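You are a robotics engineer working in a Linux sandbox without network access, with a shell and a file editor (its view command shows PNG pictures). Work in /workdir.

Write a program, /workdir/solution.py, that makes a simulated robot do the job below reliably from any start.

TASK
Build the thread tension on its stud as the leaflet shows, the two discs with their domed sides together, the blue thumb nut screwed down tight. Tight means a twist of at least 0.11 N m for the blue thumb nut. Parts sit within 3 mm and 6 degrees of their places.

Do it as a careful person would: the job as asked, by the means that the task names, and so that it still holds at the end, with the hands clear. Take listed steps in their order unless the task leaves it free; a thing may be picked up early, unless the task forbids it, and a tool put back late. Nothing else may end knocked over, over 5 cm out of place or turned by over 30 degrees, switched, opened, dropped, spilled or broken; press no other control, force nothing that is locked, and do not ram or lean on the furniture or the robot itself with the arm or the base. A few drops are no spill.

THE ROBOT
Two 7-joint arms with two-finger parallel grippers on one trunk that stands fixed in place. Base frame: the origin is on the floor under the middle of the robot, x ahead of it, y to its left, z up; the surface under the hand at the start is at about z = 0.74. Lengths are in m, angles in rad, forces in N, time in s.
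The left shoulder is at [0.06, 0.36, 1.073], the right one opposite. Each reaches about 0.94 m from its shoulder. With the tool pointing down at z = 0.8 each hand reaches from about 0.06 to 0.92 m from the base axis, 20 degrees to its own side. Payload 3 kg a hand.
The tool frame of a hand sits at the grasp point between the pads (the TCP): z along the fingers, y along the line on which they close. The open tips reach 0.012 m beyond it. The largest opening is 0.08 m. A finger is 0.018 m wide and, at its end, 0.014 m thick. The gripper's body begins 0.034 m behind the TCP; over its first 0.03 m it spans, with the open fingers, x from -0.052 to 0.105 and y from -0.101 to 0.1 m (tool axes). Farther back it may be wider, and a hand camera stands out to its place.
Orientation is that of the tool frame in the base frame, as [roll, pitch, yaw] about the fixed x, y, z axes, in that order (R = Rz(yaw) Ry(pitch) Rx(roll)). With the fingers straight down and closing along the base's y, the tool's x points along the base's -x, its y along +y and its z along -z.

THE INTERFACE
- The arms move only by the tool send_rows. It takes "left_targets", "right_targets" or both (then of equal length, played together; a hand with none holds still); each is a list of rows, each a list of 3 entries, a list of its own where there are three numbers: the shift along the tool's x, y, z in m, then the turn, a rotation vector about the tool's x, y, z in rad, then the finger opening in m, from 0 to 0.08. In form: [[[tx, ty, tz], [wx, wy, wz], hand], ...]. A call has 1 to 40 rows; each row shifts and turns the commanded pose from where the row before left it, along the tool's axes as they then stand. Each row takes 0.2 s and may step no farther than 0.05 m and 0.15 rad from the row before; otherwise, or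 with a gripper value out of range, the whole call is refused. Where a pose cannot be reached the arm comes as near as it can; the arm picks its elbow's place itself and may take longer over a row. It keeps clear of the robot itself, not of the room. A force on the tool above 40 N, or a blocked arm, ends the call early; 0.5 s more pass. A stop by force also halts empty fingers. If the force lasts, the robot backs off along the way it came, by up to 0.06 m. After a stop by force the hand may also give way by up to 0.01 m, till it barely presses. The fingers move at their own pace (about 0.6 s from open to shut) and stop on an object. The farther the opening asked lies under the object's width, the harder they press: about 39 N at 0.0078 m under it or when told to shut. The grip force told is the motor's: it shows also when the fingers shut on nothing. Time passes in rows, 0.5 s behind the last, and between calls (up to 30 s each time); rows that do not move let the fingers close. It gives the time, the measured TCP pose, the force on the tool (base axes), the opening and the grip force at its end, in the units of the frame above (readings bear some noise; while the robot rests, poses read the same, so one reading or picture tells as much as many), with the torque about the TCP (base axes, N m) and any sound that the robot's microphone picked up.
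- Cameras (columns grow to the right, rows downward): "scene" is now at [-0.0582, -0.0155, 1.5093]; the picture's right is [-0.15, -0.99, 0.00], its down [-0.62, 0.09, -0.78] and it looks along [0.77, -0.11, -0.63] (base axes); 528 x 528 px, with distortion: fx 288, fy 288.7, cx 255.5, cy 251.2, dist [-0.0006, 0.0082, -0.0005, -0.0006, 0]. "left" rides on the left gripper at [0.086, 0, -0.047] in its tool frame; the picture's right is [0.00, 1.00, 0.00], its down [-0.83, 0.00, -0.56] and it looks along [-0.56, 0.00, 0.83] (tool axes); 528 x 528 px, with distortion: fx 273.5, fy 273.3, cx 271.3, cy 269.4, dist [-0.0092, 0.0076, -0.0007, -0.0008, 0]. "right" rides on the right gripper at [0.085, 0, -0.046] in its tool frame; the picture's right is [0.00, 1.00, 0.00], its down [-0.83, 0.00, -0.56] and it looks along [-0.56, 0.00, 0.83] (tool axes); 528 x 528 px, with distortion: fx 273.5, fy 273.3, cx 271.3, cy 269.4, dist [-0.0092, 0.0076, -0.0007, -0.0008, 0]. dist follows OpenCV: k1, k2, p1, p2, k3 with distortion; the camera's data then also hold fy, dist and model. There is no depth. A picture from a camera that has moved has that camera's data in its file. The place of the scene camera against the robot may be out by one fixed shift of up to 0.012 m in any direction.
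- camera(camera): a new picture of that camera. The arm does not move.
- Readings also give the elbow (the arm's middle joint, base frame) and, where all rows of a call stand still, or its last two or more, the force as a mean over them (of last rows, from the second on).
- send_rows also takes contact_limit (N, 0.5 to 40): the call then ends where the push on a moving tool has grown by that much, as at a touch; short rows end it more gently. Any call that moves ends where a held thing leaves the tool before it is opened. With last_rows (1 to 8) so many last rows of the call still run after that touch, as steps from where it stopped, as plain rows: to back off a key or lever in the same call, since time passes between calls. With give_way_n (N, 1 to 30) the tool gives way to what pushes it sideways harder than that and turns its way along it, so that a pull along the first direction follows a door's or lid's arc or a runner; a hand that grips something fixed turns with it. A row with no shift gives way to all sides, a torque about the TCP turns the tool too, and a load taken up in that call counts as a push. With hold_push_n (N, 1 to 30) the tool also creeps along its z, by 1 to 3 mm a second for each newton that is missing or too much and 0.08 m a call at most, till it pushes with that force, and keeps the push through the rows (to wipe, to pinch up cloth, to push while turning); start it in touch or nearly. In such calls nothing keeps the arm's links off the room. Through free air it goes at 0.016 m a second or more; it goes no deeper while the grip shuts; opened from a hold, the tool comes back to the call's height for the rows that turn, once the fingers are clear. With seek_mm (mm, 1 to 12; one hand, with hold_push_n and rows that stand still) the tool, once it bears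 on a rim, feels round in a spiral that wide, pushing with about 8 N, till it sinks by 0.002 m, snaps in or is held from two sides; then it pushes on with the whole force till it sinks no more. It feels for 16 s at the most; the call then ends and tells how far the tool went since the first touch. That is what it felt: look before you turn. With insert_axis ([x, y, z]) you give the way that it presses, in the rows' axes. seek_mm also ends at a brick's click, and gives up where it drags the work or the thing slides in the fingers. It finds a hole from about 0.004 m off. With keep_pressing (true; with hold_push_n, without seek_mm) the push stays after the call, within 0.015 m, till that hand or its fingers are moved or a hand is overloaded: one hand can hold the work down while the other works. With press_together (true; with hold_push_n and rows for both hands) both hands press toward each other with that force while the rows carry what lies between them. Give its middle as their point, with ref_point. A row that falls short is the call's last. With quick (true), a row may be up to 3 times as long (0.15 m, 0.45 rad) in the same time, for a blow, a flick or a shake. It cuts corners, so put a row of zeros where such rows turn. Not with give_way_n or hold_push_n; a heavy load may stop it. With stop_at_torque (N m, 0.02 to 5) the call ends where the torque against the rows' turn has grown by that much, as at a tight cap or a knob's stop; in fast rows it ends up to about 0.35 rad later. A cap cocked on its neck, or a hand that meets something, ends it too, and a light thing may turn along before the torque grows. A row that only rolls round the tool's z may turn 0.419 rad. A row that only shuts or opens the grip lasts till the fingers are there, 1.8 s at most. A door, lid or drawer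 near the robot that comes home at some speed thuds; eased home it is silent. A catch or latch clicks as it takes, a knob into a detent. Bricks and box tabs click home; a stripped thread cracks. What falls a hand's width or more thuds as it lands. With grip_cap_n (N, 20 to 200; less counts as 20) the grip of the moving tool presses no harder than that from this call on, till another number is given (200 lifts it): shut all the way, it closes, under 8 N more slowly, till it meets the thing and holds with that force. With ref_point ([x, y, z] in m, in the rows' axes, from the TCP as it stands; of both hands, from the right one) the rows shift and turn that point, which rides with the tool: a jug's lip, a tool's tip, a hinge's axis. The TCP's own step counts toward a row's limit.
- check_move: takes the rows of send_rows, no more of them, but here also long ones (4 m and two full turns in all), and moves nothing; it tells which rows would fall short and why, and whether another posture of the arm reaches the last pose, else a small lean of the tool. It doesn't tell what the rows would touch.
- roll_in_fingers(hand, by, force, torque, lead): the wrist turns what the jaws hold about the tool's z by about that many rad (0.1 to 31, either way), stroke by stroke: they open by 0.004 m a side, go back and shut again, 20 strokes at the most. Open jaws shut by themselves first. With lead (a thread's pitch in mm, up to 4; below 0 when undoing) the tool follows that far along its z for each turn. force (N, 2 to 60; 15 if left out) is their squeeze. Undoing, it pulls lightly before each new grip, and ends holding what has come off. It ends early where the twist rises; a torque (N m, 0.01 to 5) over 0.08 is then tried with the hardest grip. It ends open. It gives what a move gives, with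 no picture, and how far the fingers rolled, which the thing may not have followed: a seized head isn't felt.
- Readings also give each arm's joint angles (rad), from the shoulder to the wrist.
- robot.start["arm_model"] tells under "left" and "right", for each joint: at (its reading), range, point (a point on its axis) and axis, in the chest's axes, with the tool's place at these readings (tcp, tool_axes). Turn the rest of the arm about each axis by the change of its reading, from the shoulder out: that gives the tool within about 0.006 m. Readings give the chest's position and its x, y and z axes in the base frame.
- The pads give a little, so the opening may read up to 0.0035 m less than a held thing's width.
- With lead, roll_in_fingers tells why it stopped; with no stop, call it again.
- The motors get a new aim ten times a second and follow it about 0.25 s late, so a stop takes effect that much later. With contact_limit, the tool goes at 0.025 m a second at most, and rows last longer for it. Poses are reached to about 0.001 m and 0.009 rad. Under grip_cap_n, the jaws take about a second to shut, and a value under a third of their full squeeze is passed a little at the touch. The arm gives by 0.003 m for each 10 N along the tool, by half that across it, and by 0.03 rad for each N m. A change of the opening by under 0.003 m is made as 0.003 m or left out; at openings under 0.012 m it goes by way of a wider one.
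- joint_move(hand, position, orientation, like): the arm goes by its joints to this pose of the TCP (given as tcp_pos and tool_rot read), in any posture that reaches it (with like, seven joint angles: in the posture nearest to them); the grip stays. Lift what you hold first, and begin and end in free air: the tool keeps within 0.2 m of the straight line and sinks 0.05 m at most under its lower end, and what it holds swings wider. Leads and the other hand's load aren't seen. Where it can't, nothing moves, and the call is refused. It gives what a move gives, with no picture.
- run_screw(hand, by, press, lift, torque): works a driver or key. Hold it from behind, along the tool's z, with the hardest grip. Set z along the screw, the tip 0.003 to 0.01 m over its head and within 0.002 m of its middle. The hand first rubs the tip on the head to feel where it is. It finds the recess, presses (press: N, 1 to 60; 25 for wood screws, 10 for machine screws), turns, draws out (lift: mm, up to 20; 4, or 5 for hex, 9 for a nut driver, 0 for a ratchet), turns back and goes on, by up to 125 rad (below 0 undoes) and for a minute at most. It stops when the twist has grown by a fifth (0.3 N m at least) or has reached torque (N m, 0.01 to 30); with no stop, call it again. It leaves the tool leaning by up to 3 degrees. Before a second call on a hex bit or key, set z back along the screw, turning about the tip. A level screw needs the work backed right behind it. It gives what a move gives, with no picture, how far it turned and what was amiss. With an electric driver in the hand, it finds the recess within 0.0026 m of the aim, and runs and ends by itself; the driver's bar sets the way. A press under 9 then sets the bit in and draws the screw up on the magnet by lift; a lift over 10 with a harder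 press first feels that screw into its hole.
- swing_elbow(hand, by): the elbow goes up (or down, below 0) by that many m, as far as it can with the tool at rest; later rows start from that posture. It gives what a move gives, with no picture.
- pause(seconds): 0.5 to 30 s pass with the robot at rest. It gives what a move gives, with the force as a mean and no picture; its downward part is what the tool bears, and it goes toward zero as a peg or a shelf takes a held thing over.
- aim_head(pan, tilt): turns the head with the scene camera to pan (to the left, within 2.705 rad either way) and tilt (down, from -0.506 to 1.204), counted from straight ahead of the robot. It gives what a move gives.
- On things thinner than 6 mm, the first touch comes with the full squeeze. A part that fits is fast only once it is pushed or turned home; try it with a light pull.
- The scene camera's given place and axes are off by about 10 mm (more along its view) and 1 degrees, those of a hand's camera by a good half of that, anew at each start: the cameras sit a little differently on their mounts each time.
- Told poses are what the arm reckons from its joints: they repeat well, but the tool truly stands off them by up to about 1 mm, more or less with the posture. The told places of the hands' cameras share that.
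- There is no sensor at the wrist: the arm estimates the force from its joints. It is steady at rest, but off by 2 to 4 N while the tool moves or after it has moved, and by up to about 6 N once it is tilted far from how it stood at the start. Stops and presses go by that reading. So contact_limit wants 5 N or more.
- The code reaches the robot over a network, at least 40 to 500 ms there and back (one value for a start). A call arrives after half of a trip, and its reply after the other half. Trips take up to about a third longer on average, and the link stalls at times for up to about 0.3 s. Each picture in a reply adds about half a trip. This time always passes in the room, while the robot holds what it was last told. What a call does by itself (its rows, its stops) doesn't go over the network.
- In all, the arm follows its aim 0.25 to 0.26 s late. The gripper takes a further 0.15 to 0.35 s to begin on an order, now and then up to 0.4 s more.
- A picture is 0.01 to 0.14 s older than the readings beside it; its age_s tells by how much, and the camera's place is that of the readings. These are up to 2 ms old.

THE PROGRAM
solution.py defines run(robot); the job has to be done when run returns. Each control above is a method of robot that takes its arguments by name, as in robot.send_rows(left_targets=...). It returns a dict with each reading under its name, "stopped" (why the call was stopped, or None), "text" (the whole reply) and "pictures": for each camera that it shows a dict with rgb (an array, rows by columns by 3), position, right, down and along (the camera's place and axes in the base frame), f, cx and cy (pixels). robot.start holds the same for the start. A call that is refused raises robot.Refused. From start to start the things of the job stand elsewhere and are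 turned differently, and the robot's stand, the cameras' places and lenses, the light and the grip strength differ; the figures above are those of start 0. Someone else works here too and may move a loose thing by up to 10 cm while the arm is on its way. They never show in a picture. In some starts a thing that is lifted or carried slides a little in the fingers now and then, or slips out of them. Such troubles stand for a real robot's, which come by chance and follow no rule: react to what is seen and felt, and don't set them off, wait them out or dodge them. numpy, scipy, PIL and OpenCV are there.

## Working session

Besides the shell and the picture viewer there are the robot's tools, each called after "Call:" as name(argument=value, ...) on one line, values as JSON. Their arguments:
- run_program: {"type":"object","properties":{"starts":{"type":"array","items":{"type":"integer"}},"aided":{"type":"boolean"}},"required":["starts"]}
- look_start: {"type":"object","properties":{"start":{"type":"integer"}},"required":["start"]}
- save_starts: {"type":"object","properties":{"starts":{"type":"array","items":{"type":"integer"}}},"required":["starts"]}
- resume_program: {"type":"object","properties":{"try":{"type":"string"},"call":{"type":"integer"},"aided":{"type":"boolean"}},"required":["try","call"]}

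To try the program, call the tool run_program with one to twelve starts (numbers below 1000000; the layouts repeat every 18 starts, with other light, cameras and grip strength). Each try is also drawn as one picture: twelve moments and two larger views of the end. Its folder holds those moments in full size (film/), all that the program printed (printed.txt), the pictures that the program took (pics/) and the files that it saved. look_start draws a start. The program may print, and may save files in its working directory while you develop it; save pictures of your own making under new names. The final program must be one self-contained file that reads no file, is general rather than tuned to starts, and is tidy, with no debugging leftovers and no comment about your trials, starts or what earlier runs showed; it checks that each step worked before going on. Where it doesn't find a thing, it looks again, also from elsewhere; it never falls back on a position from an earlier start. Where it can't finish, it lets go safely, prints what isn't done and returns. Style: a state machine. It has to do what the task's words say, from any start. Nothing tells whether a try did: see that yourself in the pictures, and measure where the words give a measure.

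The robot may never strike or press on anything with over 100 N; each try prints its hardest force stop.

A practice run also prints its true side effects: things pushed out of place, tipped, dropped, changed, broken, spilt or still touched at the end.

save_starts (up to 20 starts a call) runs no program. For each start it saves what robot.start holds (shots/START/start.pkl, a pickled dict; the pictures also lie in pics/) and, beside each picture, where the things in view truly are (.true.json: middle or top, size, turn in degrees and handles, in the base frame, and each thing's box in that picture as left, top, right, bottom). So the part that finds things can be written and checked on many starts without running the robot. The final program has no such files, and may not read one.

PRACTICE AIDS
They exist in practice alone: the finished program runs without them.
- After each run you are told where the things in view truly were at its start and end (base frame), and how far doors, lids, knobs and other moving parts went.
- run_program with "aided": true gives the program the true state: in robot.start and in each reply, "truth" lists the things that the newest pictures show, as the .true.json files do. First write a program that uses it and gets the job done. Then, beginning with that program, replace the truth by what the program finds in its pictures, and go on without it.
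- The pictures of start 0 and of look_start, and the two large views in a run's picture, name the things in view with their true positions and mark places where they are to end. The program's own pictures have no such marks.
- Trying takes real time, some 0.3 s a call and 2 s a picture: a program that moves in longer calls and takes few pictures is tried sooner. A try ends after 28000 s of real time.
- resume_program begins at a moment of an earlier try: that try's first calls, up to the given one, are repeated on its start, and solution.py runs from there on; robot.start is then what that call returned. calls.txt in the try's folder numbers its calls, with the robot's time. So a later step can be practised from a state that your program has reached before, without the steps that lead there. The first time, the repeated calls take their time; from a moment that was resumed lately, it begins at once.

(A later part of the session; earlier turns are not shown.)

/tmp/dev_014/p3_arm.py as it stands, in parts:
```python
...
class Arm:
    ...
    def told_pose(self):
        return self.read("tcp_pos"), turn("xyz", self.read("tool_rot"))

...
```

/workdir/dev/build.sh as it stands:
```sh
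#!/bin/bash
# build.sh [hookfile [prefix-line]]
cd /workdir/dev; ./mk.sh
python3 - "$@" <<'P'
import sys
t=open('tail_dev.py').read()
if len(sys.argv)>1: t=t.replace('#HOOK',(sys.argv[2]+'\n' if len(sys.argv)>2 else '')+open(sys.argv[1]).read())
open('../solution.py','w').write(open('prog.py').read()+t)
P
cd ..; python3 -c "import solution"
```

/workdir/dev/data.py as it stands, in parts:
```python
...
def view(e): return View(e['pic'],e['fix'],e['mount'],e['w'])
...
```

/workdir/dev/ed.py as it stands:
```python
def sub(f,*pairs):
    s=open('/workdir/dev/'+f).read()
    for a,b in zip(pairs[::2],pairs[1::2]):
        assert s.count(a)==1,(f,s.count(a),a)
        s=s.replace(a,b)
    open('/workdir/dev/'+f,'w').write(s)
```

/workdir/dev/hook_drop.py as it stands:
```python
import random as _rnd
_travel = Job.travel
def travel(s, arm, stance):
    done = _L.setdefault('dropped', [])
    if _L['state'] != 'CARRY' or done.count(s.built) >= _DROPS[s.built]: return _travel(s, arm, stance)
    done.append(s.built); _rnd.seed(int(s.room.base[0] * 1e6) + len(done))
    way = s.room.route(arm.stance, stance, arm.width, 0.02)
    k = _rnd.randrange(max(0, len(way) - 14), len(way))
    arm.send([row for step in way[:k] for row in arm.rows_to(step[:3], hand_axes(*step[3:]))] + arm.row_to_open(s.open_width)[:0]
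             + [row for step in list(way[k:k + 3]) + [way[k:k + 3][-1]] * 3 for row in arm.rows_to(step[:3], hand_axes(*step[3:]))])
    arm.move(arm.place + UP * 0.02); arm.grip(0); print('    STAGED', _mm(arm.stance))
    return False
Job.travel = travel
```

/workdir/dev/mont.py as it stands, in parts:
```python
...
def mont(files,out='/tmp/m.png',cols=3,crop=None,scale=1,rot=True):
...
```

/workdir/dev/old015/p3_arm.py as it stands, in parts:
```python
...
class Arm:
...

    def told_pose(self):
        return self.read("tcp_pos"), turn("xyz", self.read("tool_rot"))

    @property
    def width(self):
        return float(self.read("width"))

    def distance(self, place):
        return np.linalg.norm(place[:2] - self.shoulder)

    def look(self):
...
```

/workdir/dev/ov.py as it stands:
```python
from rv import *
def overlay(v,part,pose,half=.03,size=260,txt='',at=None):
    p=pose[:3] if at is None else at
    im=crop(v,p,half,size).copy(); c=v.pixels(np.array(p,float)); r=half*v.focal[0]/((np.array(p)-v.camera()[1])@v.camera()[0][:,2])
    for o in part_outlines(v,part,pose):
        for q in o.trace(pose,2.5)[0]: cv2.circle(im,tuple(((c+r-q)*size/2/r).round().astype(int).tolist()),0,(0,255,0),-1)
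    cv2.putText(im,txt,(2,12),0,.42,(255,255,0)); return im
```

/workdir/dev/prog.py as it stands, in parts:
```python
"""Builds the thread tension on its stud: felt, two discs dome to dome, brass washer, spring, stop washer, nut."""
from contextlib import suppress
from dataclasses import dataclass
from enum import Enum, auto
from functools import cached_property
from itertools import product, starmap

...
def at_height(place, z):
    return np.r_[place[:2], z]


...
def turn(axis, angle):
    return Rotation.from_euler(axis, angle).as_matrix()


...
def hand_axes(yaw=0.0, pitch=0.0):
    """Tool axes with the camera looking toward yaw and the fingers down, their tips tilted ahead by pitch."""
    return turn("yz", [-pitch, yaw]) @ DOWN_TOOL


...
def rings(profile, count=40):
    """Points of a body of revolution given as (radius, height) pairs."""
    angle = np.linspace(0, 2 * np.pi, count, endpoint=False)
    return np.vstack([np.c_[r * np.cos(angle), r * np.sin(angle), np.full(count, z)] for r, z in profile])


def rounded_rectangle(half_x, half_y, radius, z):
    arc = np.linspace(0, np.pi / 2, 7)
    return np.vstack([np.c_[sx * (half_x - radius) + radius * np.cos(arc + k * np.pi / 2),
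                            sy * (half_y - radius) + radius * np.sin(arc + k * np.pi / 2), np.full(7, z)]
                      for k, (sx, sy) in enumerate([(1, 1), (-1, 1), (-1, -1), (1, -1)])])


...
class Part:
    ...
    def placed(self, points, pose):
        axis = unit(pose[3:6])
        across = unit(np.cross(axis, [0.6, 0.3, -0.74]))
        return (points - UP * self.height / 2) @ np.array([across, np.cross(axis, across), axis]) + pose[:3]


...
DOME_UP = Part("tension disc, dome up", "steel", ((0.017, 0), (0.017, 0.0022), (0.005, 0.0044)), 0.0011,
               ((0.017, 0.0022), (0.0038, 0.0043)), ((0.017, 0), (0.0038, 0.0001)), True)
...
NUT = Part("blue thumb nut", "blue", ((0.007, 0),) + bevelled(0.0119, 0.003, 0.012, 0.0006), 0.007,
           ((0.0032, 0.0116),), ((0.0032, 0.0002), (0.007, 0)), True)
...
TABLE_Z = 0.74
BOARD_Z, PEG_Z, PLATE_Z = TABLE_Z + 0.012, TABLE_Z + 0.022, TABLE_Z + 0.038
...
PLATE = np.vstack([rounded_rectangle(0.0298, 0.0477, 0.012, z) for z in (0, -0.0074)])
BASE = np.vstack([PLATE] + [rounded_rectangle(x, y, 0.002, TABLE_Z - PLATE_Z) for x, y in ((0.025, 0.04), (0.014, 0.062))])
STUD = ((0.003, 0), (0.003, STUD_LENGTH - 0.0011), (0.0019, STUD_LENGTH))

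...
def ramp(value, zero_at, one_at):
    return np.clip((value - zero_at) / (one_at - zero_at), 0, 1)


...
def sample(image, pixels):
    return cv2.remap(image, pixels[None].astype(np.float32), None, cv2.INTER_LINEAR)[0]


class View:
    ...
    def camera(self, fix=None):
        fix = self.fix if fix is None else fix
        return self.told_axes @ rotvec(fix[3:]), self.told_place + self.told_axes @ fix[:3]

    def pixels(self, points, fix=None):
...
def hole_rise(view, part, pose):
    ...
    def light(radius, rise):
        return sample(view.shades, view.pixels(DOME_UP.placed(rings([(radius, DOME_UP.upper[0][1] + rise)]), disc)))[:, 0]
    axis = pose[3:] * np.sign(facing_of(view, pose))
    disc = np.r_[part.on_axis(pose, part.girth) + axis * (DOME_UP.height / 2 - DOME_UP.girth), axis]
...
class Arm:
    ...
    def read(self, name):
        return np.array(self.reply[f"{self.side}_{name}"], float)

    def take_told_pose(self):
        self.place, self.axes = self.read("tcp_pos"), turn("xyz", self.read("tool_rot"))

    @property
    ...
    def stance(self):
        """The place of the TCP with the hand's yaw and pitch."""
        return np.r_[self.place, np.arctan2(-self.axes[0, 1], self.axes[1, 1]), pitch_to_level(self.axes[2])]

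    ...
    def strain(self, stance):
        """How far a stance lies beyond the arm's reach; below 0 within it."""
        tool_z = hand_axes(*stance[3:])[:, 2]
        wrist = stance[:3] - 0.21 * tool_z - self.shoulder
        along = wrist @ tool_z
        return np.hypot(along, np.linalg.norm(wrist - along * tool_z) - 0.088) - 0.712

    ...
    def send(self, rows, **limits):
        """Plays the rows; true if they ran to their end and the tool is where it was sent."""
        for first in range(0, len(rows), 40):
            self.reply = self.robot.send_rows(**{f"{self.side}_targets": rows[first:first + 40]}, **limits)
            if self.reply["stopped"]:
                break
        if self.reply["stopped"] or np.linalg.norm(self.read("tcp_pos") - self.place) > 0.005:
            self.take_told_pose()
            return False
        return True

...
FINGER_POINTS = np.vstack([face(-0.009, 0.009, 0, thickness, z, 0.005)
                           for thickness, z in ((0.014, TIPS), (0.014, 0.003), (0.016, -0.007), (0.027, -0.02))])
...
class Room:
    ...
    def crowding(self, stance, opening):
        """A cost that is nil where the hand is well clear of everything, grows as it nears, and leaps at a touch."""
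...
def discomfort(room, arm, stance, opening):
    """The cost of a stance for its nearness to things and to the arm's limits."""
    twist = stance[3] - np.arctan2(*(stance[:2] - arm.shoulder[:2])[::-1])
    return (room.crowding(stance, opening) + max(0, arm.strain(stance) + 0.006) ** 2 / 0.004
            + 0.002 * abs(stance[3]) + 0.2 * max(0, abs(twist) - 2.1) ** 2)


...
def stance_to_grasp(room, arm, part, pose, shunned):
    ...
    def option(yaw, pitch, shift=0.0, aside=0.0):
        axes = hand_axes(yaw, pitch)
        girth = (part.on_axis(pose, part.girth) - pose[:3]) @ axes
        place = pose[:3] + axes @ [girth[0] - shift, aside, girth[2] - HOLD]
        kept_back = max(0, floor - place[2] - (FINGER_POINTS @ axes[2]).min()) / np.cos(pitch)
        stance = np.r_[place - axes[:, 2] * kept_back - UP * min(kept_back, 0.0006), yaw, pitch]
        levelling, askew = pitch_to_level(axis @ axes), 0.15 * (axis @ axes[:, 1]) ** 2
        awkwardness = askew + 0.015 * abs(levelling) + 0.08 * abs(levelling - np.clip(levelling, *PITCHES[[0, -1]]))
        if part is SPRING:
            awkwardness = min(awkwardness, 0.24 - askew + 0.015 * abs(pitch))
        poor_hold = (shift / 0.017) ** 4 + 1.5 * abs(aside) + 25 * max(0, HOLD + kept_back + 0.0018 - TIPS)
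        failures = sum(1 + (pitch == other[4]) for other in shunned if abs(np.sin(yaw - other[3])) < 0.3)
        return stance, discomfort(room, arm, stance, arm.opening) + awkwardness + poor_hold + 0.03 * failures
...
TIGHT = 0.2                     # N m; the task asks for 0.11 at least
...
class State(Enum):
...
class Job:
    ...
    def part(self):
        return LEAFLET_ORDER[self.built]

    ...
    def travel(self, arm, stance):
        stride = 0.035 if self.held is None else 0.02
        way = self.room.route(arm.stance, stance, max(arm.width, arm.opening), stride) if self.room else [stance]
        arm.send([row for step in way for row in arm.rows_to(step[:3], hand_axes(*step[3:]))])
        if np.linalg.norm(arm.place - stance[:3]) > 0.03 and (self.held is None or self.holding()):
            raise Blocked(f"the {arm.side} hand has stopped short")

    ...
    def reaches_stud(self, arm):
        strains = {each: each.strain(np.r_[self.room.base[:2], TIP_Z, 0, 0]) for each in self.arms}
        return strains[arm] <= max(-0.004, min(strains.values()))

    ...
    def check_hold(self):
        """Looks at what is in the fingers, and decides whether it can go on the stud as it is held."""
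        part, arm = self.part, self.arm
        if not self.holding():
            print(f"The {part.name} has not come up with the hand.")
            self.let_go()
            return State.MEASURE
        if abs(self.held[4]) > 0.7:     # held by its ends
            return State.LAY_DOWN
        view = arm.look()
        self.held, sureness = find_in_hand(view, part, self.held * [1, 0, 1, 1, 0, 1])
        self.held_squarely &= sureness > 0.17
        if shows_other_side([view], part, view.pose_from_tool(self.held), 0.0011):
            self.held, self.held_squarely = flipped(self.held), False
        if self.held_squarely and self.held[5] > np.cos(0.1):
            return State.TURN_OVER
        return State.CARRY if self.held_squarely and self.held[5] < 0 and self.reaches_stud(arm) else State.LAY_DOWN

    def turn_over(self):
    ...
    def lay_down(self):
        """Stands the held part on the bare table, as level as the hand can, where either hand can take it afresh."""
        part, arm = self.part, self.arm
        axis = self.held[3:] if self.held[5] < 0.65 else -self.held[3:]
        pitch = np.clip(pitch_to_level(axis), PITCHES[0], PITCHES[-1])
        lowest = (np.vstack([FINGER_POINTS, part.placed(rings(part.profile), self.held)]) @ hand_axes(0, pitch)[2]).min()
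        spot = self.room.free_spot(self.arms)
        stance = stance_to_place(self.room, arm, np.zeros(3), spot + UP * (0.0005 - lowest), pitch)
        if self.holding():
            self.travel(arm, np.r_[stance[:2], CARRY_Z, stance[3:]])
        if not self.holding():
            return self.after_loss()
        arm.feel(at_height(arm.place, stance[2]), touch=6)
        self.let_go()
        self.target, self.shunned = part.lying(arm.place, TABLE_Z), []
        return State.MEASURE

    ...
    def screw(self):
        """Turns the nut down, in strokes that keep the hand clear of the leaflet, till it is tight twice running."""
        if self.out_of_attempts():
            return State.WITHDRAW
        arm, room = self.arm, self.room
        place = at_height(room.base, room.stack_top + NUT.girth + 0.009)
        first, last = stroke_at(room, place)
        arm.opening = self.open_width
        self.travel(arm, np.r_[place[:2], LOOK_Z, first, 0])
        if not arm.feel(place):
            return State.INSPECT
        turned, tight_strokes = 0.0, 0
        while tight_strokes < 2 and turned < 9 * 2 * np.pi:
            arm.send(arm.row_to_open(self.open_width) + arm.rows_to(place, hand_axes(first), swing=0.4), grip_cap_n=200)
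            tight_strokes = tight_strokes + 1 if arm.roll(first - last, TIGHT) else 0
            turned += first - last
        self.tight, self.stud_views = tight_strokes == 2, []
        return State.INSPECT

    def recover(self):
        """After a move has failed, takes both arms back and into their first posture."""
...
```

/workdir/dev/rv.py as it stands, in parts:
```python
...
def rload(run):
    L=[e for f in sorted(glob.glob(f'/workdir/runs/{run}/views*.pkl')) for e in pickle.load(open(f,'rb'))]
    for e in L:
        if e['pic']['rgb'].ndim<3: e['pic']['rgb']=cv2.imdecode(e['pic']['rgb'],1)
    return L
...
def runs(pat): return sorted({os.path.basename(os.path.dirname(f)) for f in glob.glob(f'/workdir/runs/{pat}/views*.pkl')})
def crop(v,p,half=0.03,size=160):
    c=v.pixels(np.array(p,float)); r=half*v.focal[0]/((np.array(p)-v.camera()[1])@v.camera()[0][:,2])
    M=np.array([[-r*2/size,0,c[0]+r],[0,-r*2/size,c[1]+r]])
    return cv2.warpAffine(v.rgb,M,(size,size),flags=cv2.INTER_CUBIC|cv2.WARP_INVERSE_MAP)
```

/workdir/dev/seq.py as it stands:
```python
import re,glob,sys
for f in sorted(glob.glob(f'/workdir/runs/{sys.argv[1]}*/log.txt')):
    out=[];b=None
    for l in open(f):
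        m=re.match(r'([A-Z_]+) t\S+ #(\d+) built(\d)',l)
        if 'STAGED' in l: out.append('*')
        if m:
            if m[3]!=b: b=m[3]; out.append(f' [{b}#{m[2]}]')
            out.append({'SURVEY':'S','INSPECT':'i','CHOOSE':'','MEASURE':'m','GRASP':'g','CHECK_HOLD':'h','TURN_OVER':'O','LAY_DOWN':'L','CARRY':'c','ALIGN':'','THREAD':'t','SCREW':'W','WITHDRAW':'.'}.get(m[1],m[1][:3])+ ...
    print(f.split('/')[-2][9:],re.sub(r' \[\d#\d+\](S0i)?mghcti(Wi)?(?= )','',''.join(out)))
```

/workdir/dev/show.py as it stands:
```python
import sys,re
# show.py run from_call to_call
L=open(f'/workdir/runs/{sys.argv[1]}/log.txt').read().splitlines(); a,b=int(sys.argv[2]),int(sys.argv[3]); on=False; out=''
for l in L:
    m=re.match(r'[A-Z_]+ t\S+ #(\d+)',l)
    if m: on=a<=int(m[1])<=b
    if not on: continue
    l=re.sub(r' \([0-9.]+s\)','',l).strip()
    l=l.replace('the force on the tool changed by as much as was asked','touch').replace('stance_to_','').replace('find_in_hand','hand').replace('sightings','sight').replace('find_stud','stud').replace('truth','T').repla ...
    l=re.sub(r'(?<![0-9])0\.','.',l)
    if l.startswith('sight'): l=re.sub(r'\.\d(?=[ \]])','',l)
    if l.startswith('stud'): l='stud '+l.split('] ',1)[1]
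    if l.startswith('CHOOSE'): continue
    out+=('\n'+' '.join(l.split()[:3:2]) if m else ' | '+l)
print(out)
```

Call:
resume_program(try="026_start74", call=193, aided=true)

```text
start 74: the program ran to its end; ended at 721 s after 176 calls; force stops 0; side effects: none; picture: runs/030_start74/film.png
truly, at the start (base frame, m): red felt washer middle [0.638, -0.244, 0.764], turned -82.0 degrees; tension disc middle [0.634, 0.211, 0.764], turned -82.0 degrees; tension disc middle [0.648, -0.309, 0.764], turned -82.0 degrees; brass release washer middle [0.652, 0.08, 0.764], turned -82.0 degrees; cone spring middle [0.625, 0.276, 0.771], turned -82.0 degrees; black stop washer middle [0.629, -0.178, 0.764], turned -82.0 degrees; blue thumb nut middle [0.643, 0.146, 0.768], turned -82.0 degrees; short peg board middle [0.638, -0.244, 0.753], turned -82.0 degrees; long peg board middle [0.639, 0.178, 0.753], turned -82.0 degrees; leaflet middle [0.881, -0.138, 0.873], turned -77.0 degrees
truly, at the end (base frame, m): tension disc middle [0.669, -0.026, 0.784], turned 67.0 degrees; tension disc middle [0.669, -0.026, 0.789], turned -94.0 degrees; brass release washer middle [0.669, -0.026, 0.793], turned 93.0 degrees; cone spring middle [0.669, -0.025, 0.804], turned -81.0 degrees; black stop washer middle [0.669, -0.026, 0.814], turned -81.0 degrees; blue thumb nut middle [0.669, -0.026, 0.822], turned -93.0 degrees; short peg board middle [0.64, -0.247, 0.753], turned -82.0 degrees
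 built 7 SURV1 MEAS7 GRAS6 LAY_0 TURN0 THRE4 SCRE1
```

```bash
cd /workdir; python3 dev/seq.py 030; python3 dev/show.py 030_start74 12 80 | cut -c1-420
```

```text
74  [3#4]S4imgmgmRAKmghcti [7#175].

MEASURE #13 | view3 #15 right [653.3 34.1 858.6 -.26 0] w.0374 T[([.649,.032,.745],165)] | sight [641 35 764].56 | view4 #17 right [642.1 34.9 857.3 -1.44 -.01] w.0374 T[([.649,.032,.745],165)] | sight [646 41 764].55 | measure [649.0 31.2 745.0 -.29 .02 .96] .67
GRASP #17 | grasp [648.6 34.0 754.6 1.70 -.61] | SHORT right [644.5 65.5 800.0] [641.7 54.4 820.7 .70 -.42] [ .621  1.363  .026  .45  -.056  1.751 -.061] | #19 t330.4 STOP stopped in row 10 (right hand): touch |  z=[.6452,.0448,.7929] w=.0378 | SHORT right [641.1 76.3 838.3] [643.5 51.1 801.3 .70 -.42] [ .628  1.377 -.016  .475 -.019  1.712 -.073]
MEASURE #21 | view5 #23 right [649.0 31.2 858.2 -.26 -0] w.0374 T[([.649,.032,.745],165)] | sight [640 33 764].56 | view6 #25 right [640.3 33.3 857.6 -1.44 0] w.0374 T[([.649,.032,.745],165)] | sight [646 41 764].58 | measure [649.1 31.0 745.6 -.23 -.08 .97] .67
GRASP #25 | grasp [646.1 31.3 754.3 1.57 -.42] | view7 #28 right [646.9 32.8 757.8 1.57 -.42] w.0371 T[([.649,.032,.745],165)] | locate [650.3 31.0 745.6 -.23 -.08 .97] 0
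MEASURE #32 | view8 #34 right [649.1 29.3 854.9 -.26 -0] w.0381 T[([.637,.036,.742],180)] | sight [628 36 764].66 | view9 #36 right [628.6 37.0 857.8 .91 -0] w.0381 T[([.637,.036,.742],180)] | sight [629 27 764].64 | measure [638.4 34.8 742.0 0 0 1.00] .87
RAKE #36 | place [636.6 37.3 756.4 2.23 -.79] | place [638.4 35.3 756.7 1.70 -.61] | place [637.6 32.7 756.5 1.18 -.42] | place [637.8 29.6 755.7 1.44 -.21] | place [638.4 34.8 754.3 -1.05 0] | place [643.0 32.2 755.7 -.52 .21] | place [640.3 33.4 756.5 -.65 .42]
MEASURE #41 | view10 #43 right [615.8 12.2 857.7 0 -.01] w.0381 T[([.606,05,.742],180)] | sight [596 5 764].93 | view11 #45 right [597.3 5.1 858.3 1.04 0] w.0381 T[([.606,05,.742],180)] | sight [601 -3 764].93 | measure [607.6 4.8 742.0 0 0 1.00] .95
GRASP #45 | grasp [607.6 4.8 751.7 .26 0] | view12 #48 right [607.5 5.4 752.4 .26 -0] w.0378 T[([.606,05,.742],180)] | locate [606.3 4.8 742.3 0 0 1.00] .93
CHECK_HOLD #51 | view13 #52 right [605.5 4.5 799.2 .26 -0] w.0259 T[([.606,05,.789],180)] | hand [-.3 .2 9.7 0 0 -1.00] .94
CARRY #52 | place [669.1 -26.8 812.7 0 -0]
ALIGN #53 | view14 #54 right [669.7 -26.6 850.5 0 0] w.0259 T[([.67,-.026,.84],180)] | hand [-.3 .2 9.8 0 0 -1.00] .90 | stud [669.1 -26.2 826.1] .96
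ALIGN #55 | view15 #56 right [668.8 -26.5 842.2 0 0] w.0259 T[([.669,-.026,.832],180)] | hand [-.3 .3 9.8 0 .01 -1.00] .95 | stud [669.4 -26.4 826.1] .95
THREAD #56
INSPECT #58 | view16 #60 right [668.8 -26.1 857.9 -.01 -0] w.0381 T[([.669,-.026,.793],180)] | stud [669.2 -26.5 825.9] .98 | locate [669.2 -26.5 792.9 0 0 1.00] .85 | The brass release washer is in place. | sight [622 276 770].93 | sight [629 -188 770].28
MEASURE #60 | view17 #63 left [623.4 275.8 858.0 0 0] w.0329 T[([.625,.279,.771],0)] | sight [618 278 770].87 | view18 #65 left [618.4 278.9 858.7 -1.05 0] w.0329 T[([.625,.279,.771],0)] | sight [625 277 770].84 | measure [625.3 278.8 770.9 0 0 1.00] .71
GRASP #65 | grasp [625.3 278.8 770.0 0 0] | view19 #68 left [625.2 278.8 769.7 0 -0] w.0329 T[([.625,.279,.771],0)] | locate [624.2 278.5 771.0 0 0 1.00] .77
CHECK_HOLD #70 | view20 #71 left [625.2 279.0 800.0 0 -0] w.0217 T[([.625,.279,.801],1)] | hand [.1 -.2 -.8 .01 0 -1.00] .66
CARRY #71 | place [669.4 -26.7 809.0 0 -.01]
ALIGN #72 | view21 #73 left [669.7 -26.8 846.3 0 -0] w.0217 T[([.669,-.027,.847],0)] | hand [.2 -.3 -.9 .01 0 -1.00] .57 | stud [668.6 -25.7 826.4] .89
ALIGN #74 | view22 #75 left [668.4 -25.4 839.7 0 -0] w.0217 T[([.668,-.025,.841],1)] | hand [.4 -.3 -1.0 .01 0 -1.00] .58 | stud [668.4 -26.2 826.0] .90
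ALIGN #76 | view23 #77 left [667.8 -25.4 838.3 0 -0] w.0217 T[([.668,-.025,.839],1)] | hand [.6 -.4 -1.0 .02 0 -1.00] .57 | stud [668.0 -26.1 826.1] .91
THREAD #77
INSPECT #79 | view24 #81 left [669.4 -27.1 857.9 .01 0] w.0329 T[([.669,-.025,.804],0)] | stud [668.7 -25.4 826.1] .92 | locate [668.1 -25.4 804.0 0 0 1.00] .40 | The cone spring is in place. | sight | sight [632 -187 764].95
```

```bash
cd /workdir/dev; python3 - <<'P'
from ed import sub
sub('p3_arm.py',
'''        if self.reply["stopped"] or np.linalg.norm(self.read("tcp_pos") - self.place) > 0.005:
''','''        if self.reply["stopped"] or self.off_from(*self.told_pose()) > 0.005:
''',
'''    def take_told_pose(self):
        self.place, self.axes = self.read("tcp_pos"), turn("xyz", self.read("tool_rot"))
''','''    def told_pose(self):
        return self.read("tcp_pos"), turn("xyz", self.read("tool_rot"))

    def take_told_pose(self):
        self.place, self.axes = self.told_pose()

    def off_from(self, place, axes):
        """How far the tool is from a pose, in m; a turn counts by its arc at the hand's camera."""
        return max(np.linalg.norm(place - self.place), 0.09 * Rotation.from_matrix(self.axes.T @ axes).magnitude())
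''')
sub('p5_job.py',
'if np.linalg.norm(arm.place - stance[:3]) > 0.03 and (self.held','if arm.off_from(stance[:3], hand_axes(*stance[3:])) > 0.025 and (self.held')
sub('p4_room.py',
'''    return (room.crowding(stance, opening) + max(0, arm.strain(stance) + 0.006) ** 2 / 0.004
''','''    strain = arm.strain(stance)
    return (room.crowding(stance, opening) + max(0, strain + 0.006) ** 2 / 0.004 + 0.2 * ramp(strain, 0.002, 0.008)
''')
P
./build.sh; cp prog.py prog_031.py
```

```text
(no output)
```

Call:
run_program(starts=[80,81,82,83,84,85,86,87,88,89,90,91], aided=true)

```text
start 80: the program ran to its end; ended at 515 s after 244 calls; force stops 0; side effects: none; picture: runs/031_start80/film.png
truly, at the start (base frame, m): red felt washer middle [0.71, -0.009, 0.764], turned -60.0 degrees; tension disc middle [0.636, 0.397, 0.764], turned -55.0 degrees; tension disc middle [0.743, -0.066, 0.764], turned -60.0 degrees; brass release washer middle [0.711, 0.289, 0.764], turned -55.0 degrees; cone spring middle [0.599, 0.452, 0.771], turned -55.0 degrees; black stop washer middle [0.677, 0.048, 0.764], turned -60.0 degrees; blue thumb nut middle [0.674, 0.343, 0.768], turned -55.0 degrees; short peg board middle [0.71, -0.009, 0.753], turned -60.0 degrees; long peg board middle [0.655, 0.37, 0.753], turned -55.0 degrees
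truly, at the end (base frame, m): tension disc middle [0.75, 0.158, 0.784], turned -54.0 degrees; tension disc middle [0.75, 0.158, 0.789], turned -75.0 degrees; brass release washer middle [0.75, 0.158, 0.793], turned -40.0 degrees; cone spring middle [0.75, 0.158, 0.804], turned -55.0 degrees; black stop washer middle [0.75, 0.158, 0.814], turned -60.0 degrees; blue thumb nut middle [0.75, 0.158, 0.822], turned -68.0 degrees; long peg board middle [0.655, 0.37, 0.753], turned -55.0 degrees
 built 7 SURV2 MEAS10 GRAS9 LAY_1 TURN0 THRE7 SCRE1

start 81: the program ran to its end; ended at 565 s after 256 calls; force stops 0; side effects: none; picture: runs/031_start81/film.png
truly, at the start (base frame, m): red felt washer middle [0.695, -0.13, 0.764], turned -99.0 degrees; tension disc middle [0.652, 0.22, 0.764], turned -100.0 degrees; tension disc middle [0.684, -0.195, 0.764], turned -99.0 degrees; brass release washer middle [0.628, 0.09, 0.764], turned -100.0 degrees; cone spring middle [0.664, 0.285, 0.771], turned -100.0 degrees; black stop washer middle [0.705, -0.065, 0.764], turned -99.0 degrees; blue thumb nut middle [0.64, 0.155, 0.768], turned -100.0 degrees; short peg board middle [0.695, -0.13, 0.753], turned -99.0 degrees; long peg board middle [0.646, 0.187, 0.753], turned -100.0 degrees
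truly, at the end (base frame, m): tension disc middle [0.725, 0.085, 0.784], turned -101.0 degrees; tension disc middle [0.726, 0.084, 0.789], turned -99.0 degrees; brass release washer middle [0.726, 0.084, 0.793], turned -102.0 degrees; cone spring middle [0.726, 0.086, 0.804], turned -108.0 degrees; black stop washer middle [0.725, 0.085, 0.814], turned -99.0 degrees; blue thumb nut middle [0.725, 0.085, 0.822], turned -117.0 degrees
 built 7 SURV1 MEAS10 GRAS9 LAY_2 TURN0 THRE7 SCRE1

start 82: the program ran to its end; ended at 510 s after 243 calls; force stops 0; side effects: none; picture: runs/031_start82/film.png
truly, at the start (base frame, m): red felt washer middle [0.792, -0.057, 0.764], turned -99.0 degrees; tension disc middle [0.748, 0.445, 0.764], turned -76.0 degrees; tension disc middle [0.782, -0.122, 0.764], turned -99.0 degrees; brass release washer middle [0.779, 0.316, 0.764], turned -76.0 degrees; cone spring middle [0.732, 0.509, 0.771], turned -76.0 degrees; black stop washer middle [0.802, 0.008, 0.764], turned -99.0 degrees; blue thumb nut middle [0.763, 0.381, 0.768], turned -76.0 degrees; short peg board middle [0.792, -0.057, 0.753], turned -99.0 degrees; long peg board middle [0.756, 0.413, 0.753], turned -76.0 degrees
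truly, at the end (base frame, m): tension disc middle [0.798, 0.14, 0.784], turned -75.0 degrees; tension disc middle [0.797, 0.14, 0.789], turned -100.0 degrees; brass release washer middle [0.797, 0.141, 0.793], turned -40.0 degrees; cone spring middle [0.797, 0.14, 0.804], turned -76.0 degrees; black stop washer middle [0.798, 0.14, 0.814], turned -100.0 degrees; blue thumb nut middle [0.797, 0.14, 0.822], turned -90.0 degrees
 built 7 SURV1 MEAS9 GRAS9 LAY_2 TURN0 THRE7 SCRE1

start 83: the program ran to its end; ended at 529 s after 211 calls; force stops 0; side effects: none; picture: runs/031_start83/film.png
truly, at the start (base frame, m): red felt washer middle [0.579, -0.275, 0.764], turned -93.0 degrees; tension disc middle [0.504, 0.116, 0.764], turned -63.0 degrees; tension disc middle [0.575, -0.341, 0.764], turned -93.0 degrees; brass release washer middle [0.564, -0.002, 0.764], turned -63.0 degrees; cone spring middle [0.474, 0.174, 0.771], turned -63.0 degrees; black stop washer middle [0.582, -0.209, 0.764], turned -93.0 degrees; blue thumb nut middle [0.534, 0.057, 0.768], turned -63.0 degrees; long peg board middle [0.519, 0.086, 0.753], turned -63.0 degrees; leaflet middle [0.814, -0.037, 0.873], turned -103.0 degrees; short peg board middle [0.579, -0.275, 0.753], turned -93.0 degrees
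truly, at the end (base frame, m): tension disc middle [0.627, -0.072, 0.784], turned -63.0 degrees; brass release washer middle [0.626, -0.072, 0.793], turned -42.0 degrees; cone spring middle [0.626, -0.071, 0.804], turned -74.0 degrees; blue thumb nut middle [0.626, -0.072, 0.822], turned -74.0 degrees; short peg board middle [0.579, -0.275, 0.753], turned -93.0 degrees
 built 7 SURV1 MEAS8 GRAS7 LAY_0 TURN0 THRE7 SCRE1

start 84: the program ran to its end; ended at 456 s after 229 calls; force stops 0; side effects: none; picture: runs/031_start84/film.png
truly, at the start (base frame, m): red felt washer middle [0.719, -0.017, 0.764], turned -85.0 degrees; tension disc middle [0.64, 0.449, 0.764], turned -113.0 degrees; tension disc middle [0.724, -0.083, 0.764], turned -85.0 degrees; brass release washer middle [0.589, 0.327, 0.764], turned -113.0 degrees; cone spring middle [0.666, 0.509, 0.771], turned -113.0 degrees; black stop washer middle [0.713, 0.049, 0.764], turned -85.0 degrees; blue thumb nut middle [0.615, 0.388, 0.768], turned -113.0 degrees; short peg board middle [0.719, -0.017, 0.753], turned -85.0 degrees; long peg board middle [0.627, 0.418, 0.753], turned -113.0 degrees
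truly, at the end (base frame, m): tension disc middle [0.616, 0.138, 0.784], turned -113.0 degrees; tension disc middle [0.616, 0.138, 0.789], turned -100.0 degrees; brass release washer middle [0.616, 0.138, 0.793], turned -113.0 degrees; cone spring middle [0.616, 0.137, 0.804], turned -113.0 degrees; black stop washer middle [0.616, 0.138, 0.814], turned -86.0 degrees; blue thumb nut middle [0.616, 0.138, 0.822], turned -124.0 degrees; long peg board middle [0.627, 0.418, 0.753], turned -113.0 degrees
 built 7 SURV1 MEAS7 GRAS7 LAY_0 TURN0 THRE8 SCRE1

start 85: the program ran to its end; ended at 576 s after 250 calls; force stops 0; side effects: none; picture: runs/031_start85/film.png
truly, at the start (base frame, m): red felt washer middle [0.656, -0.157, 0.764], turned -92.0 degrees; tension disc middle [0.594, 0.198, 0.764], turned -97.0 degrees; tension disc middle [0.654, -0.223, 0.764], turned -92.0 degrees; brass release washer middle [0.579, 0.067, 0.764], turned -97.0 degrees; cone spring middle [0.602, 0.264, 0.771], turned -97.0 degrees; black stop washer middle [0.659, -0.091, 0.764], turned -92.0 degrees; blue thumb nut middle [0.587, 0.133, 0.768], turned -97.0 degrees; long peg board middle [0.59, 0.165, 0.753], turned -97.0 degrees; short peg board middle [0.656, -0.157, 0.753], turned -92.0 degrees; leaflet middle [0.892, 0.005, 0.873], turned -83.0 degrees
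truly, at the end (base frame, m): tension disc middle [0.72, 0.014, 0.784], turned -96.0 degrees; tension disc middle [0.72, 0.014, 0.789], turned -93.0 degrees; brass release washer middle [0.72, 0.014, 0.793], turned -121.0 degrees; cone spring middle [0.72, 0.014, 0.804], turned -97.0 degrees; black stop washer middle [0.72, 0.014, 0.814], turned -92.0 degrees; blue thumb nut middle [0.72, 0.014, 0.822], turned -108.0 degrees
The brass release washer has left the fingers; looking for it. built 7 SURV2 MEAS9 GRAS9 LAY_1 TURN0 THRE7 SCRE1

start 86: the program ran to its end; ended at 476 s after 221 calls; force stops 0; side effects: none; picture: runs/031_start86/film.png
truly, at the start (base frame, m): red felt washer middle [0.679, -0.135, 0.764], turned -110.0 degrees; tension disc middle [0.614, 0.293, 0.764], turned -78.0 degrees; tension disc middle [0.656, -0.196, 0.764], turned -110.0 degrees; brass release washer middle [0.642, 0.163, 0.764], turned -78.0 degrees; cone spring middle [0.601, 0.357, 0.771], turned -78.0 degrees; black stop washer middle [0.702, -0.073, 0.764], turned -110.0 degrees; blue thumb nut middle [0.628, 0.228, 0.768], turned -78.0 degrees; short peg board middle [0.679, -0.135, 0.753], turned -110.0 degrees; long peg board middle [0.621, 0.26, 0.753], turned -78.0 degrees; leaflet middle [0.996, -0.01, 0.873], turned -93.0 degrees
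truly, at the end (base frame, m): tension disc middle [0.733, 0.042, 0.784], turned -77.0 degrees; tension disc middle [0.733, 0.042, 0.789], turned -104.0 degrees; brass release washer middle [0.733, 0.042, 0.793], turned -33.0 degrees; cone spring middle [0.732, 0.043, 0.804], turned -77.0 degrees; black stop washer middle [0.734, 0.042, 0.814], turned -118.0 degrees; blue thumb nut middle [0.733, 0.042, 0.822], turned -90.0 degrees; long peg board middle [0.621, 0.26, 0.753], turned -78.0 degrees
 built 7 SURV1 MEAS8 GRAS7 LAY_0 TURN0 THRE7 SCRE1

start 87: the program ran to its end; ended at 497 s after 209 calls; force stops 0; side effects: none; picture: runs/031_start87/film.png
truly, at the start (base frame, m): red felt washer middle [0.695, -0.26, 0.764], turned -100.0 degrees; tension disc middle [0.684, 0.19, 0.764], turned -104.0 degrees; tension disc middle [0.684, -0.325, 0.764], turned -100.0 degrees; brass release washer middle [0.652, 0.062, 0.764], turned -104.0 degrees; cone spring middle [0.701, 0.254, 0.771], turned -104.0 degrees; black stop washer middle [0.706, -0.195, 0.764], turned -100.0 degrees; blue thumb nut middle [0.668, 0.126, 0.768], turned -104.0 degrees; long peg board middle [0.676, 0.158, 0.753], turned -104.0 degrees; short peg board middle [0.695, -0.26, 0.753], turned -100.0 degrees
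truly, at the end (base frame, m): red felt washer middle [0.724, -0.043, 0.78], turned -100.0 degrees; tension disc middle [0.725, -0.043, 0.784], turned -105.0 degrees; tension disc middle [0.725, -0.043, 0.789], turned -114.0 degrees; brass release washer middle [0.725, -0.043, 0.793], turned -104.0 degrees; cone spring middle [0.725, -0.044, 0.804], turned -104.0 degrees; black stop washer middle [0.724, -0.043, 0.814], turned -99.0 degrees
 built 7 SURV1 MEAS8 GRAS7 LAY_0 TURN0 THRE8 SCRE1

start 88: the program ran to its end; ended at 439 s after 198 calls; force stops 0; side effects: none; picture: runs/031_start88/film.png
truly, at the start (base frame, m): red felt washer middle [0.566, -0.251, 0.764], turned -100.0 degrees; tension disc middle [0.511, 0.113, 0.764], turned -106.0 degrees; tension disc middle [0.555, -0.316, 0.764], turned -100.0 degrees; brass release washer middle [0.474, -0.014, 0.764], turned -106.0 degrees; cone spring middle [0.53, 0.176, 0.771], turned -106.0 degrees; black stop washer middle [0.577, -0.186, 0.764], turned -100.0 degrees; blue thumb nut middle [0.493, 0.049, 0.768], turned -106.0 degrees; short peg board middle [0.566, -0.251, 0.753], turned -100.0 degrees; long peg board middle [0.502, 0.081, 0.753], turned -106.0 degrees; leaflet middle [0.834, -0.119, 0.873], turned -74.0 degrees
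truly, at the end (base frame, m): red felt washer middle [0.611, -0.088, 0.78], turned -100.0 degrees; tension disc middle [0.611, -0.088, 0.784], turned -106.0 degrees; tension disc middle [0.611, -0.088, 0.789], turned -114.0 degrees; brass release washer middle [0.611, -0.088, 0.793], turned -107.0 degrees; cone spring middle [0.612, -0.088, 0.804], turned -106.0 degrees; blue thumb nut middle [0.611, -0.088, 0.822], turned -122.0 degrees; short peg board middle [0.566, -0.251, 0.753], turned -100.0 degrees
 built 7 SURV1 MEAS8 GRAS7 LAY_0 TURN0 THRE7 SCRE1

start 89: the program ran to its end; ended at 547 s after 242 calls; force stops 0; side effects: none; picture: runs/031_start89/film.png
truly, at the start (base frame, m): red felt washer middle [0.7, -0.254, 0.764], turned -61.0 degrees; tension disc middle [0.714, 0.112, 0.764], turned -78.0 degrees; tension disc middle [0.732, -0.312, 0.764], turned -61.0 degrees; brass release washer middle [0.741, -0.018, 0.764], turned -78.0 degrees; cone spring middle [0.701, 0.176, 0.771], turned -78.0 degrees; black stop washer middle [0.668, -0.196, 0.764], turned -61.0 degrees; blue thumb nut middle [0.727, 0.047, 0.768], turned -78.0 degrees; long peg board middle [0.721, 0.079, 0.753], turned -78.0 degrees; short peg board middle [0.7, -0.254, 0.753], turned -61.0 degrees
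truly, at the end (base frame, m): red felt washer middle [0.78, -0.11, 0.78], turned -62.0 degrees; tension disc middle [0.78, -0.11, 0.784], turned -75.0 degrees; tension disc middle [0.78, -0.11, 0.789], turned -46.0 degrees; brass release washer middle [0.78, -0.109, 0.793], turned -72.0 degrees; cone spring middle [0.78, -0.11, 0.804], turned -85.0 degrees; black stop washer middle [0.78, -0.11, 0.814], turned -61.0 degrees; blue thumb nut middle [0.78, -0.11, 0.822], turned -91.0 degrees
 built 7 SURV1 MEAS9 GRAS9 LAY_2 TURN0 THRE7 SCRE1

start 90: the program ran to its end; ended at 460 s after 218 calls; force stops 0; side effects: none; picture: runs/031_start90/film.png
truly, at the start (base frame, m): red felt washer middle [0.577, -0.3, 0.764], turned -79.0 degrees; tension disc middle [0.658, 0.07, 0.764], turned -107.0 degrees; tension disc middle [0.59, -0.365, 0.764], turned -79.0 degrees; brass release washer middle [0.618, -0.056, 0.764], turned -107.0 degrees; cone spring middle [0.677, 0.133, 0.771], turned -107.0 degrees; black stop washer middle [0.565, -0.235, 0.764], turned -79.0 degrees; blue thumb nut middle [0.638, 0.007, 0.768], turned -107.0 degrees; short peg board middle [0.577, -0.3, 0.753], turned -79.0 degrees; long peg board middle [0.648, 0.038, 0.753], turned -107.0 degrees
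truly, at the end (base frame, m): red felt washer middle [0.669, -0.175, 0.78], turned -79.0 degrees; tension disc middle [0.669, -0.175, 0.784], turned -106.0 degrees; tension disc middle [0.67, -0.175, 0.789], turned -93.0 degrees; brass release washer middle [0.669, -0.175, 0.793], turned -107.0 degrees; cone spring middle [0.67, -0.175, 0.804], turned -106.0 degrees; black stop washer middle [0.669, -0.175, 0.814], turned -79.0 degrees; blue thumb nut middle [0.669, -0.175, 0.822], turned -121.0 degrees; short peg board middle [0.577, -0.3, 0.753], turned -79.0 degrees
 built 7 SURV1 MEAS7 GRAS7 LAY_0 TURN0 THRE8 SCRE1

start 91: the program ran to its end; ended at 511 s after 241 calls; force stops 0; side effects: none; picture: runs/031_start91/film.png
truly, at the start (base frame, m): red felt washer middle [0.71, -0.095, 0.764], turned -55.0 degrees; tension disc middle [0.743, 0.371, 0.764], turned -91.0 degrees; tension disc middle [0.748, -0.149, 0.764], turned -55.0 degrees; brass release washer middle [0.741, 0.239, 0.764], turned -91.0 degrees; cone spring middle [0.743, 0.437, 0.771], turned -91.0 degrees; black stop washer middle [0.673, -0.041, 0.764], turned -55.0 degrees; blue thumb nut middle [0.742, 0.305, 0.768], turned -91.0 degrees; short peg board middle [0.71, -0.095, 0.753], turned -55.0 degrees; long peg board middle [0.742, 0.338, 0.753], turned -91.0 degrees
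truly, at the end (base frame, m): tension disc middle [0.796, 0.108, 0.784], turned -96.0 degrees; tension disc middle [0.796, 0.108, 0.789], turned -38.0 degrees; brass release washer middle [0.796, 0.108, 0.793], turned -97.0 degrees; cone spring middle [0.794, 0.108, 0.804], turned -89.0 degrees; black stop washer middle [0.795, 0.108, 0.814], turned -56.0 degrees; blue thumb nut middle [0.796, 0.108, 0.822], turned -98.0 degrees
 built 7 SURV1 MEAS9 GRAS9 LAY_2 TURN0 THRE7 SCRE1
```

```bash
cd /workdir; python3 dev/seq.py 031
```

```text
80  [2#52]mghL64mgmS83imghcti [7#243].
81  [0#0]S0imghL20mghcti [1#48]mmghcti [2#78]mghL90mghcti [7#255].
82  [0#0]S0imghL20mghcti [2#68]mghL80mghcti [7#242].
83  [1#32]mmghcti [7#210].
84  [0#0]S0imghctti [7#228].
85  [3#76]mghcS89imghL109mghcti [7#249].
86  [1#28]mmghcti [7#220].
87  [1#28]mmghctti [7#208].
88  [1#30]mmghcti [7#197].
89  [1#34]mghL45mghcti [4#117]mghL128mghcti [7#241].
90  [0#0]S0imghctti [7#217].
91  [0#0]S0imghL21mghcti [2#63]mghL75mghcti [7#240].
```

```bash
cd /workdir; python3 dev/show.py 031_start80 64 100 | cut -c1-480; cat > dev/ends.py <<'P'
from cases import *
ims=[]
for r in runs(sys.argv[1]+'_*'):
    e=rload(r)[-1]; im=crop(V(e),at_height(e['base'],.803),.03,210).copy(); cv2.putText(im,r,(2,12),0,.42,(255,255,0)); ims.append(im)
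mont(ims,cols=6,rot=False)
P
cd dev; python3 ends.py 031
```

```text
LAY_DOWN #64 | place [607.5 152.5 752.8 0 0]
MEASURE #67 | view24 #70 left [608.3 152.9 857.2 0 -0] w.0447 T[([.75,.158,.784],0),([.608,.152,.742],180)] | sight [597 152 764].93 | view25 #72 left [597.1 153.2 858.1 -1.05 0] w.0447 T[([.75,.158,.784],0),([.608,.152,.742],180)] | sight [600 161 764].95 | hole_rise -2.0 | hole_rise -.8 | measure [608.3 150.9 742.2 0 0 1.00] .83
GRASP #72 | grasp [608.3 150.9 751.7 0 0] | view26 #75 left [607.9 150.3 752.5 0 -0] w.0445 T[] | locate [615.0 154.7 742.2 0 0 1.00] .03
MEASURE #79 | view27 #81 left [608.5 151.0 857.6 0 -0] w.0447 T[] | sight [636 118 764].91 | view28 #83 left [608.1 151.1 858.0 -1.18 -0] w.0447 T[] | sight [643 129 764].89 | hole_rise -2.0 | hole_rise 1.9 | measure [615.4 138.5 780.2 0 0 -1.00] .04
SURVEY #83 | view29 #86 left [550.8 209.4 1080.5 0 -.01] w.0798 T[] | view30 #89 right [550.6 -209.9 1079.2 0 0] w.0798 T[] | sight [643 118 764].96 | sight [641 91 764].95
INSPECT #90 | view31 #92 left [749.4 158.8 857.8 0 -0] w.0798 T[] | stud [749.7 158.0 826.0] .96 | sight | sight_by_shape [744 158 786].44 [746 157 784].41
MEASURE #92 | view32 #94 left [644.0 118.2 858.2 0 .01] w.0447 T[] | sight [642 113 764].93 | view33 #96 left [642.0 113.8 857.9 -1.04 -0] w.0447 T[] | sight [646 124 764].93 | hole_rise -2.0 | hole_rise -.9 | measure [654.8 112.1 742.2 0 0 1.00] .72
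GRASP #96 | grasp [654.8 112.1 751.7 -.26 0] | #98 t164.4 STOP stopped in row 13 (left hand): touch |  z=[.6542,.1117,.7526] w=.0447 | view34 #99 left [654.5 111.6 752.6 -.27 -0] w.0447 T[] | locate [654.1 113.4 742.8 0 0 1.00] .96
```

View /tmp/m.png

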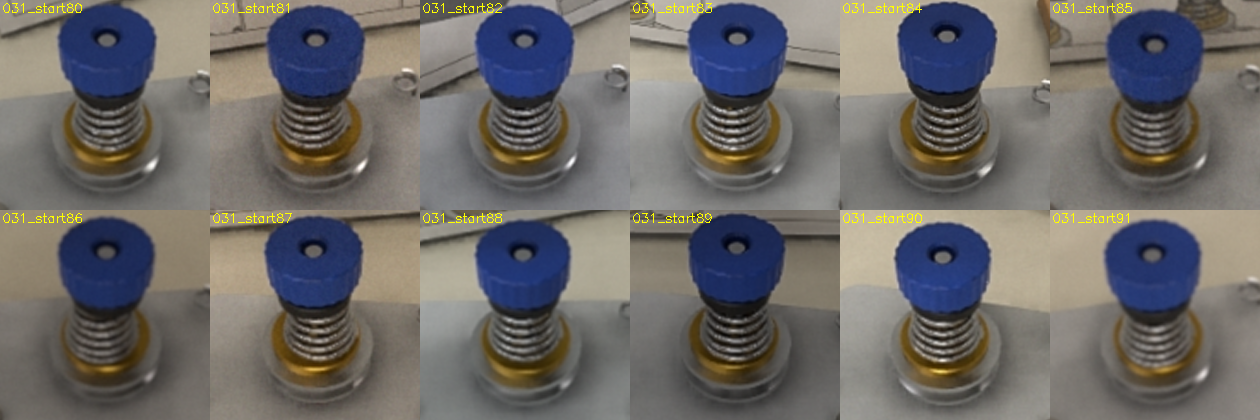

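```bash
cd /workdir/dev; grep -h -A14 "^SCREW" ../runs/031_start87/log.txt | cut -c1-230 | tail -9; awk 'length>120{print FILENAME": "FNR": "length}' p[1-5]_*.py; python3 -m pyflakes prog.py 2>&1 | head; python3 - <<'P'
import ast,re,collections
src=open('prog.py').read(); t=ast.parse(src)
names=[]
for n in ast.walk(t):
    if isinstance(n,(ast.FunctionDef,ast.ClassDef)): names.append(n.name)
for n in t.body:
    if isinstance(n,ast.Assign):
        names+= [x.id for x in ast.walk(n.targets[0]) if isinstance(x,ast.Name)]
names+=set(re.findall(r'self\.(\w+)',src))
print([n for n in set(names) if len(re.findall(r'\b'+n+r'\b',src))<2])
P
tail -5 ../runs/031_start87/calls.txt | cut -c1-300; grep roll ../runs/031_start87/calls.txt | tail -2 | cut -c1-400
```

```text
      stroke_at 0.95 -0.95 (0.0s)
    #204 t474.6 STOP the twist at the wrist rose to the torque asked for |  z=[0.7244, -0.0427, 0.833] w=0.0357
    #206 t489.4 STOP the twist at the wrist rose to the torque asked for |  z=[0.7244, -0.043, 0.8332] w=0.0369
INSPECT t489.4 #206 built6 [668.3 126.6 768.0 0.00 0.00 1.00] 
  view61 #208 right [724.0 -42.2 858.2 -0.00 0.00] w0.0338 truth[([0.725, -0.043, 0.822], 0)]
      find_stud [724.1 -42.5 778.1 -0.09] [724.4 -42.7 826.1] 0.98 (0.1s)
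      locate [724.6 -42.7 822.4 -0.00 -0.00 1.00] 0.94 (0.0s)
The blue thumb nut is in place.
WITHDRAW t491.7 #208 built7 [668.3 126.6 768.0 0.00 0.00 1.00] 
p1_geometry.py: 131: 123
p2_finding.py: 254: 122
p5_job.py: 333: 121
python3.13: No module named pyflakes
['choose', 'carry', 'rake', 'screw', 'check_hold', 'survey', 'turn_over', 'recover', 'withdraw', 'align', 'inspect']
205 476.6 s send_rows
206 489.4 s roll_in_fingers
207 491.7 s send_rows
208 491.9 s camera
209 496.7 s send_rows
204 474.6 s roll_in_fingers
206 489.4 s roll_in_fingers
```

```bash
cd /workdir/dev; python3 - <<'P'
from ed import sub
sub('p1_geometry.py',
'''BASE = np.vstack([PLATE] + [rounded_rectangle(x, y, 0.002, TABLE_Z - PLATE_Z) for x, y in ((0.025, 0.04), (0.014, 0.062))])
''','''BASE = np.vstack([PLATE] + [rounded_rectangle(half_x, half_y, 0.002, TABLE_Z - PLATE_Z)
                            for half_x, half_y in ((0.025, 0.04), (0.014, 0.062))])
''',
'''"""Builds the thread tension on its stud: felt, two discs dome to dome, brass washer, spring, stop washer, nut."""
''','''"""Builds the thread tension on its stud: felt, two discs dome to dome, brass washer, spring, stop washer, nut.

Each part is found by the hand cameras, measured from two sides, picked up, brought over the stud's tip by sight and
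threaded on. A close look confirms it before the next one is fetched. The state machine is the class Job at the end.
"""
''')
sub('p2_finding.py',
'''        return sample(view.shades, view.pixels(DOME_UP.placed(rings([(radius, DOME_UP.upper[0][1] + rise)]), disc)))[:, 0]
''','''        ring = rings([(radius, DOME_UP.upper[0][1] + rise)])
        return sample(view.shades, view.pixels(DOME_UP.placed(ring, disc)))[:, 0]
''')
sub('p4_room.py','1 + (pitch == other[4])','1 + (abs(pitch - other[4]) < 0.1)')
sub('p5_job.py',
'''        lowest = (np.vstack([FINGER_POINTS, part.placed(rings(part.profile), self.held)]) @ hand_axes(0, pitch)[2]).min()
''','''        fingers_and_part = np.vstack([FINGER_POINTS, part.placed(rings(part.profile), self.held)])
        lowest = (fingers_and_part @ hand_axes(0, pitch)[2]).min()
''',
'''            print(f"The {part.name} has not come up with the hand.")
''','''            print(f"The {part.name} has not come up with the hand.")
            self.shunned.append(arm.stance)
''',
'''        if self.held_squarely and self.held[5] > np.cos(0.1):
            return State.TURN_OVER
        return State.CARRY if self.held_squarely and self.held[5] < 0 and self.reaches_stud(arm) else State.LAY_DOWN
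''','''        upright, upside_down = self.held[5] < 0, self.held[5] > np.cos(0.1)
        if self.held_squarely and upside_down:
            return State.TURN_OVER
        return State.CARRY if self.held_squarely and upright and self.reaches_stud(arm) else State.LAY_DOWN
''',
'''        self.tight, self.stud_views = tight_strokes == 2, []
''','''        self.tight, self.stud_views = tight_strokes == 2, []
        if self.tight:
            print(f"The twist on the {NUT.name} has reached {TIGHT} N m.")
''')
P
./build.sh hook_drop.py '_DROPS=[1,1,1,1,2,1,1]'; cp prog.py prog_032.py; awk 'length>120' prog.py
```

```text
(no output)
```

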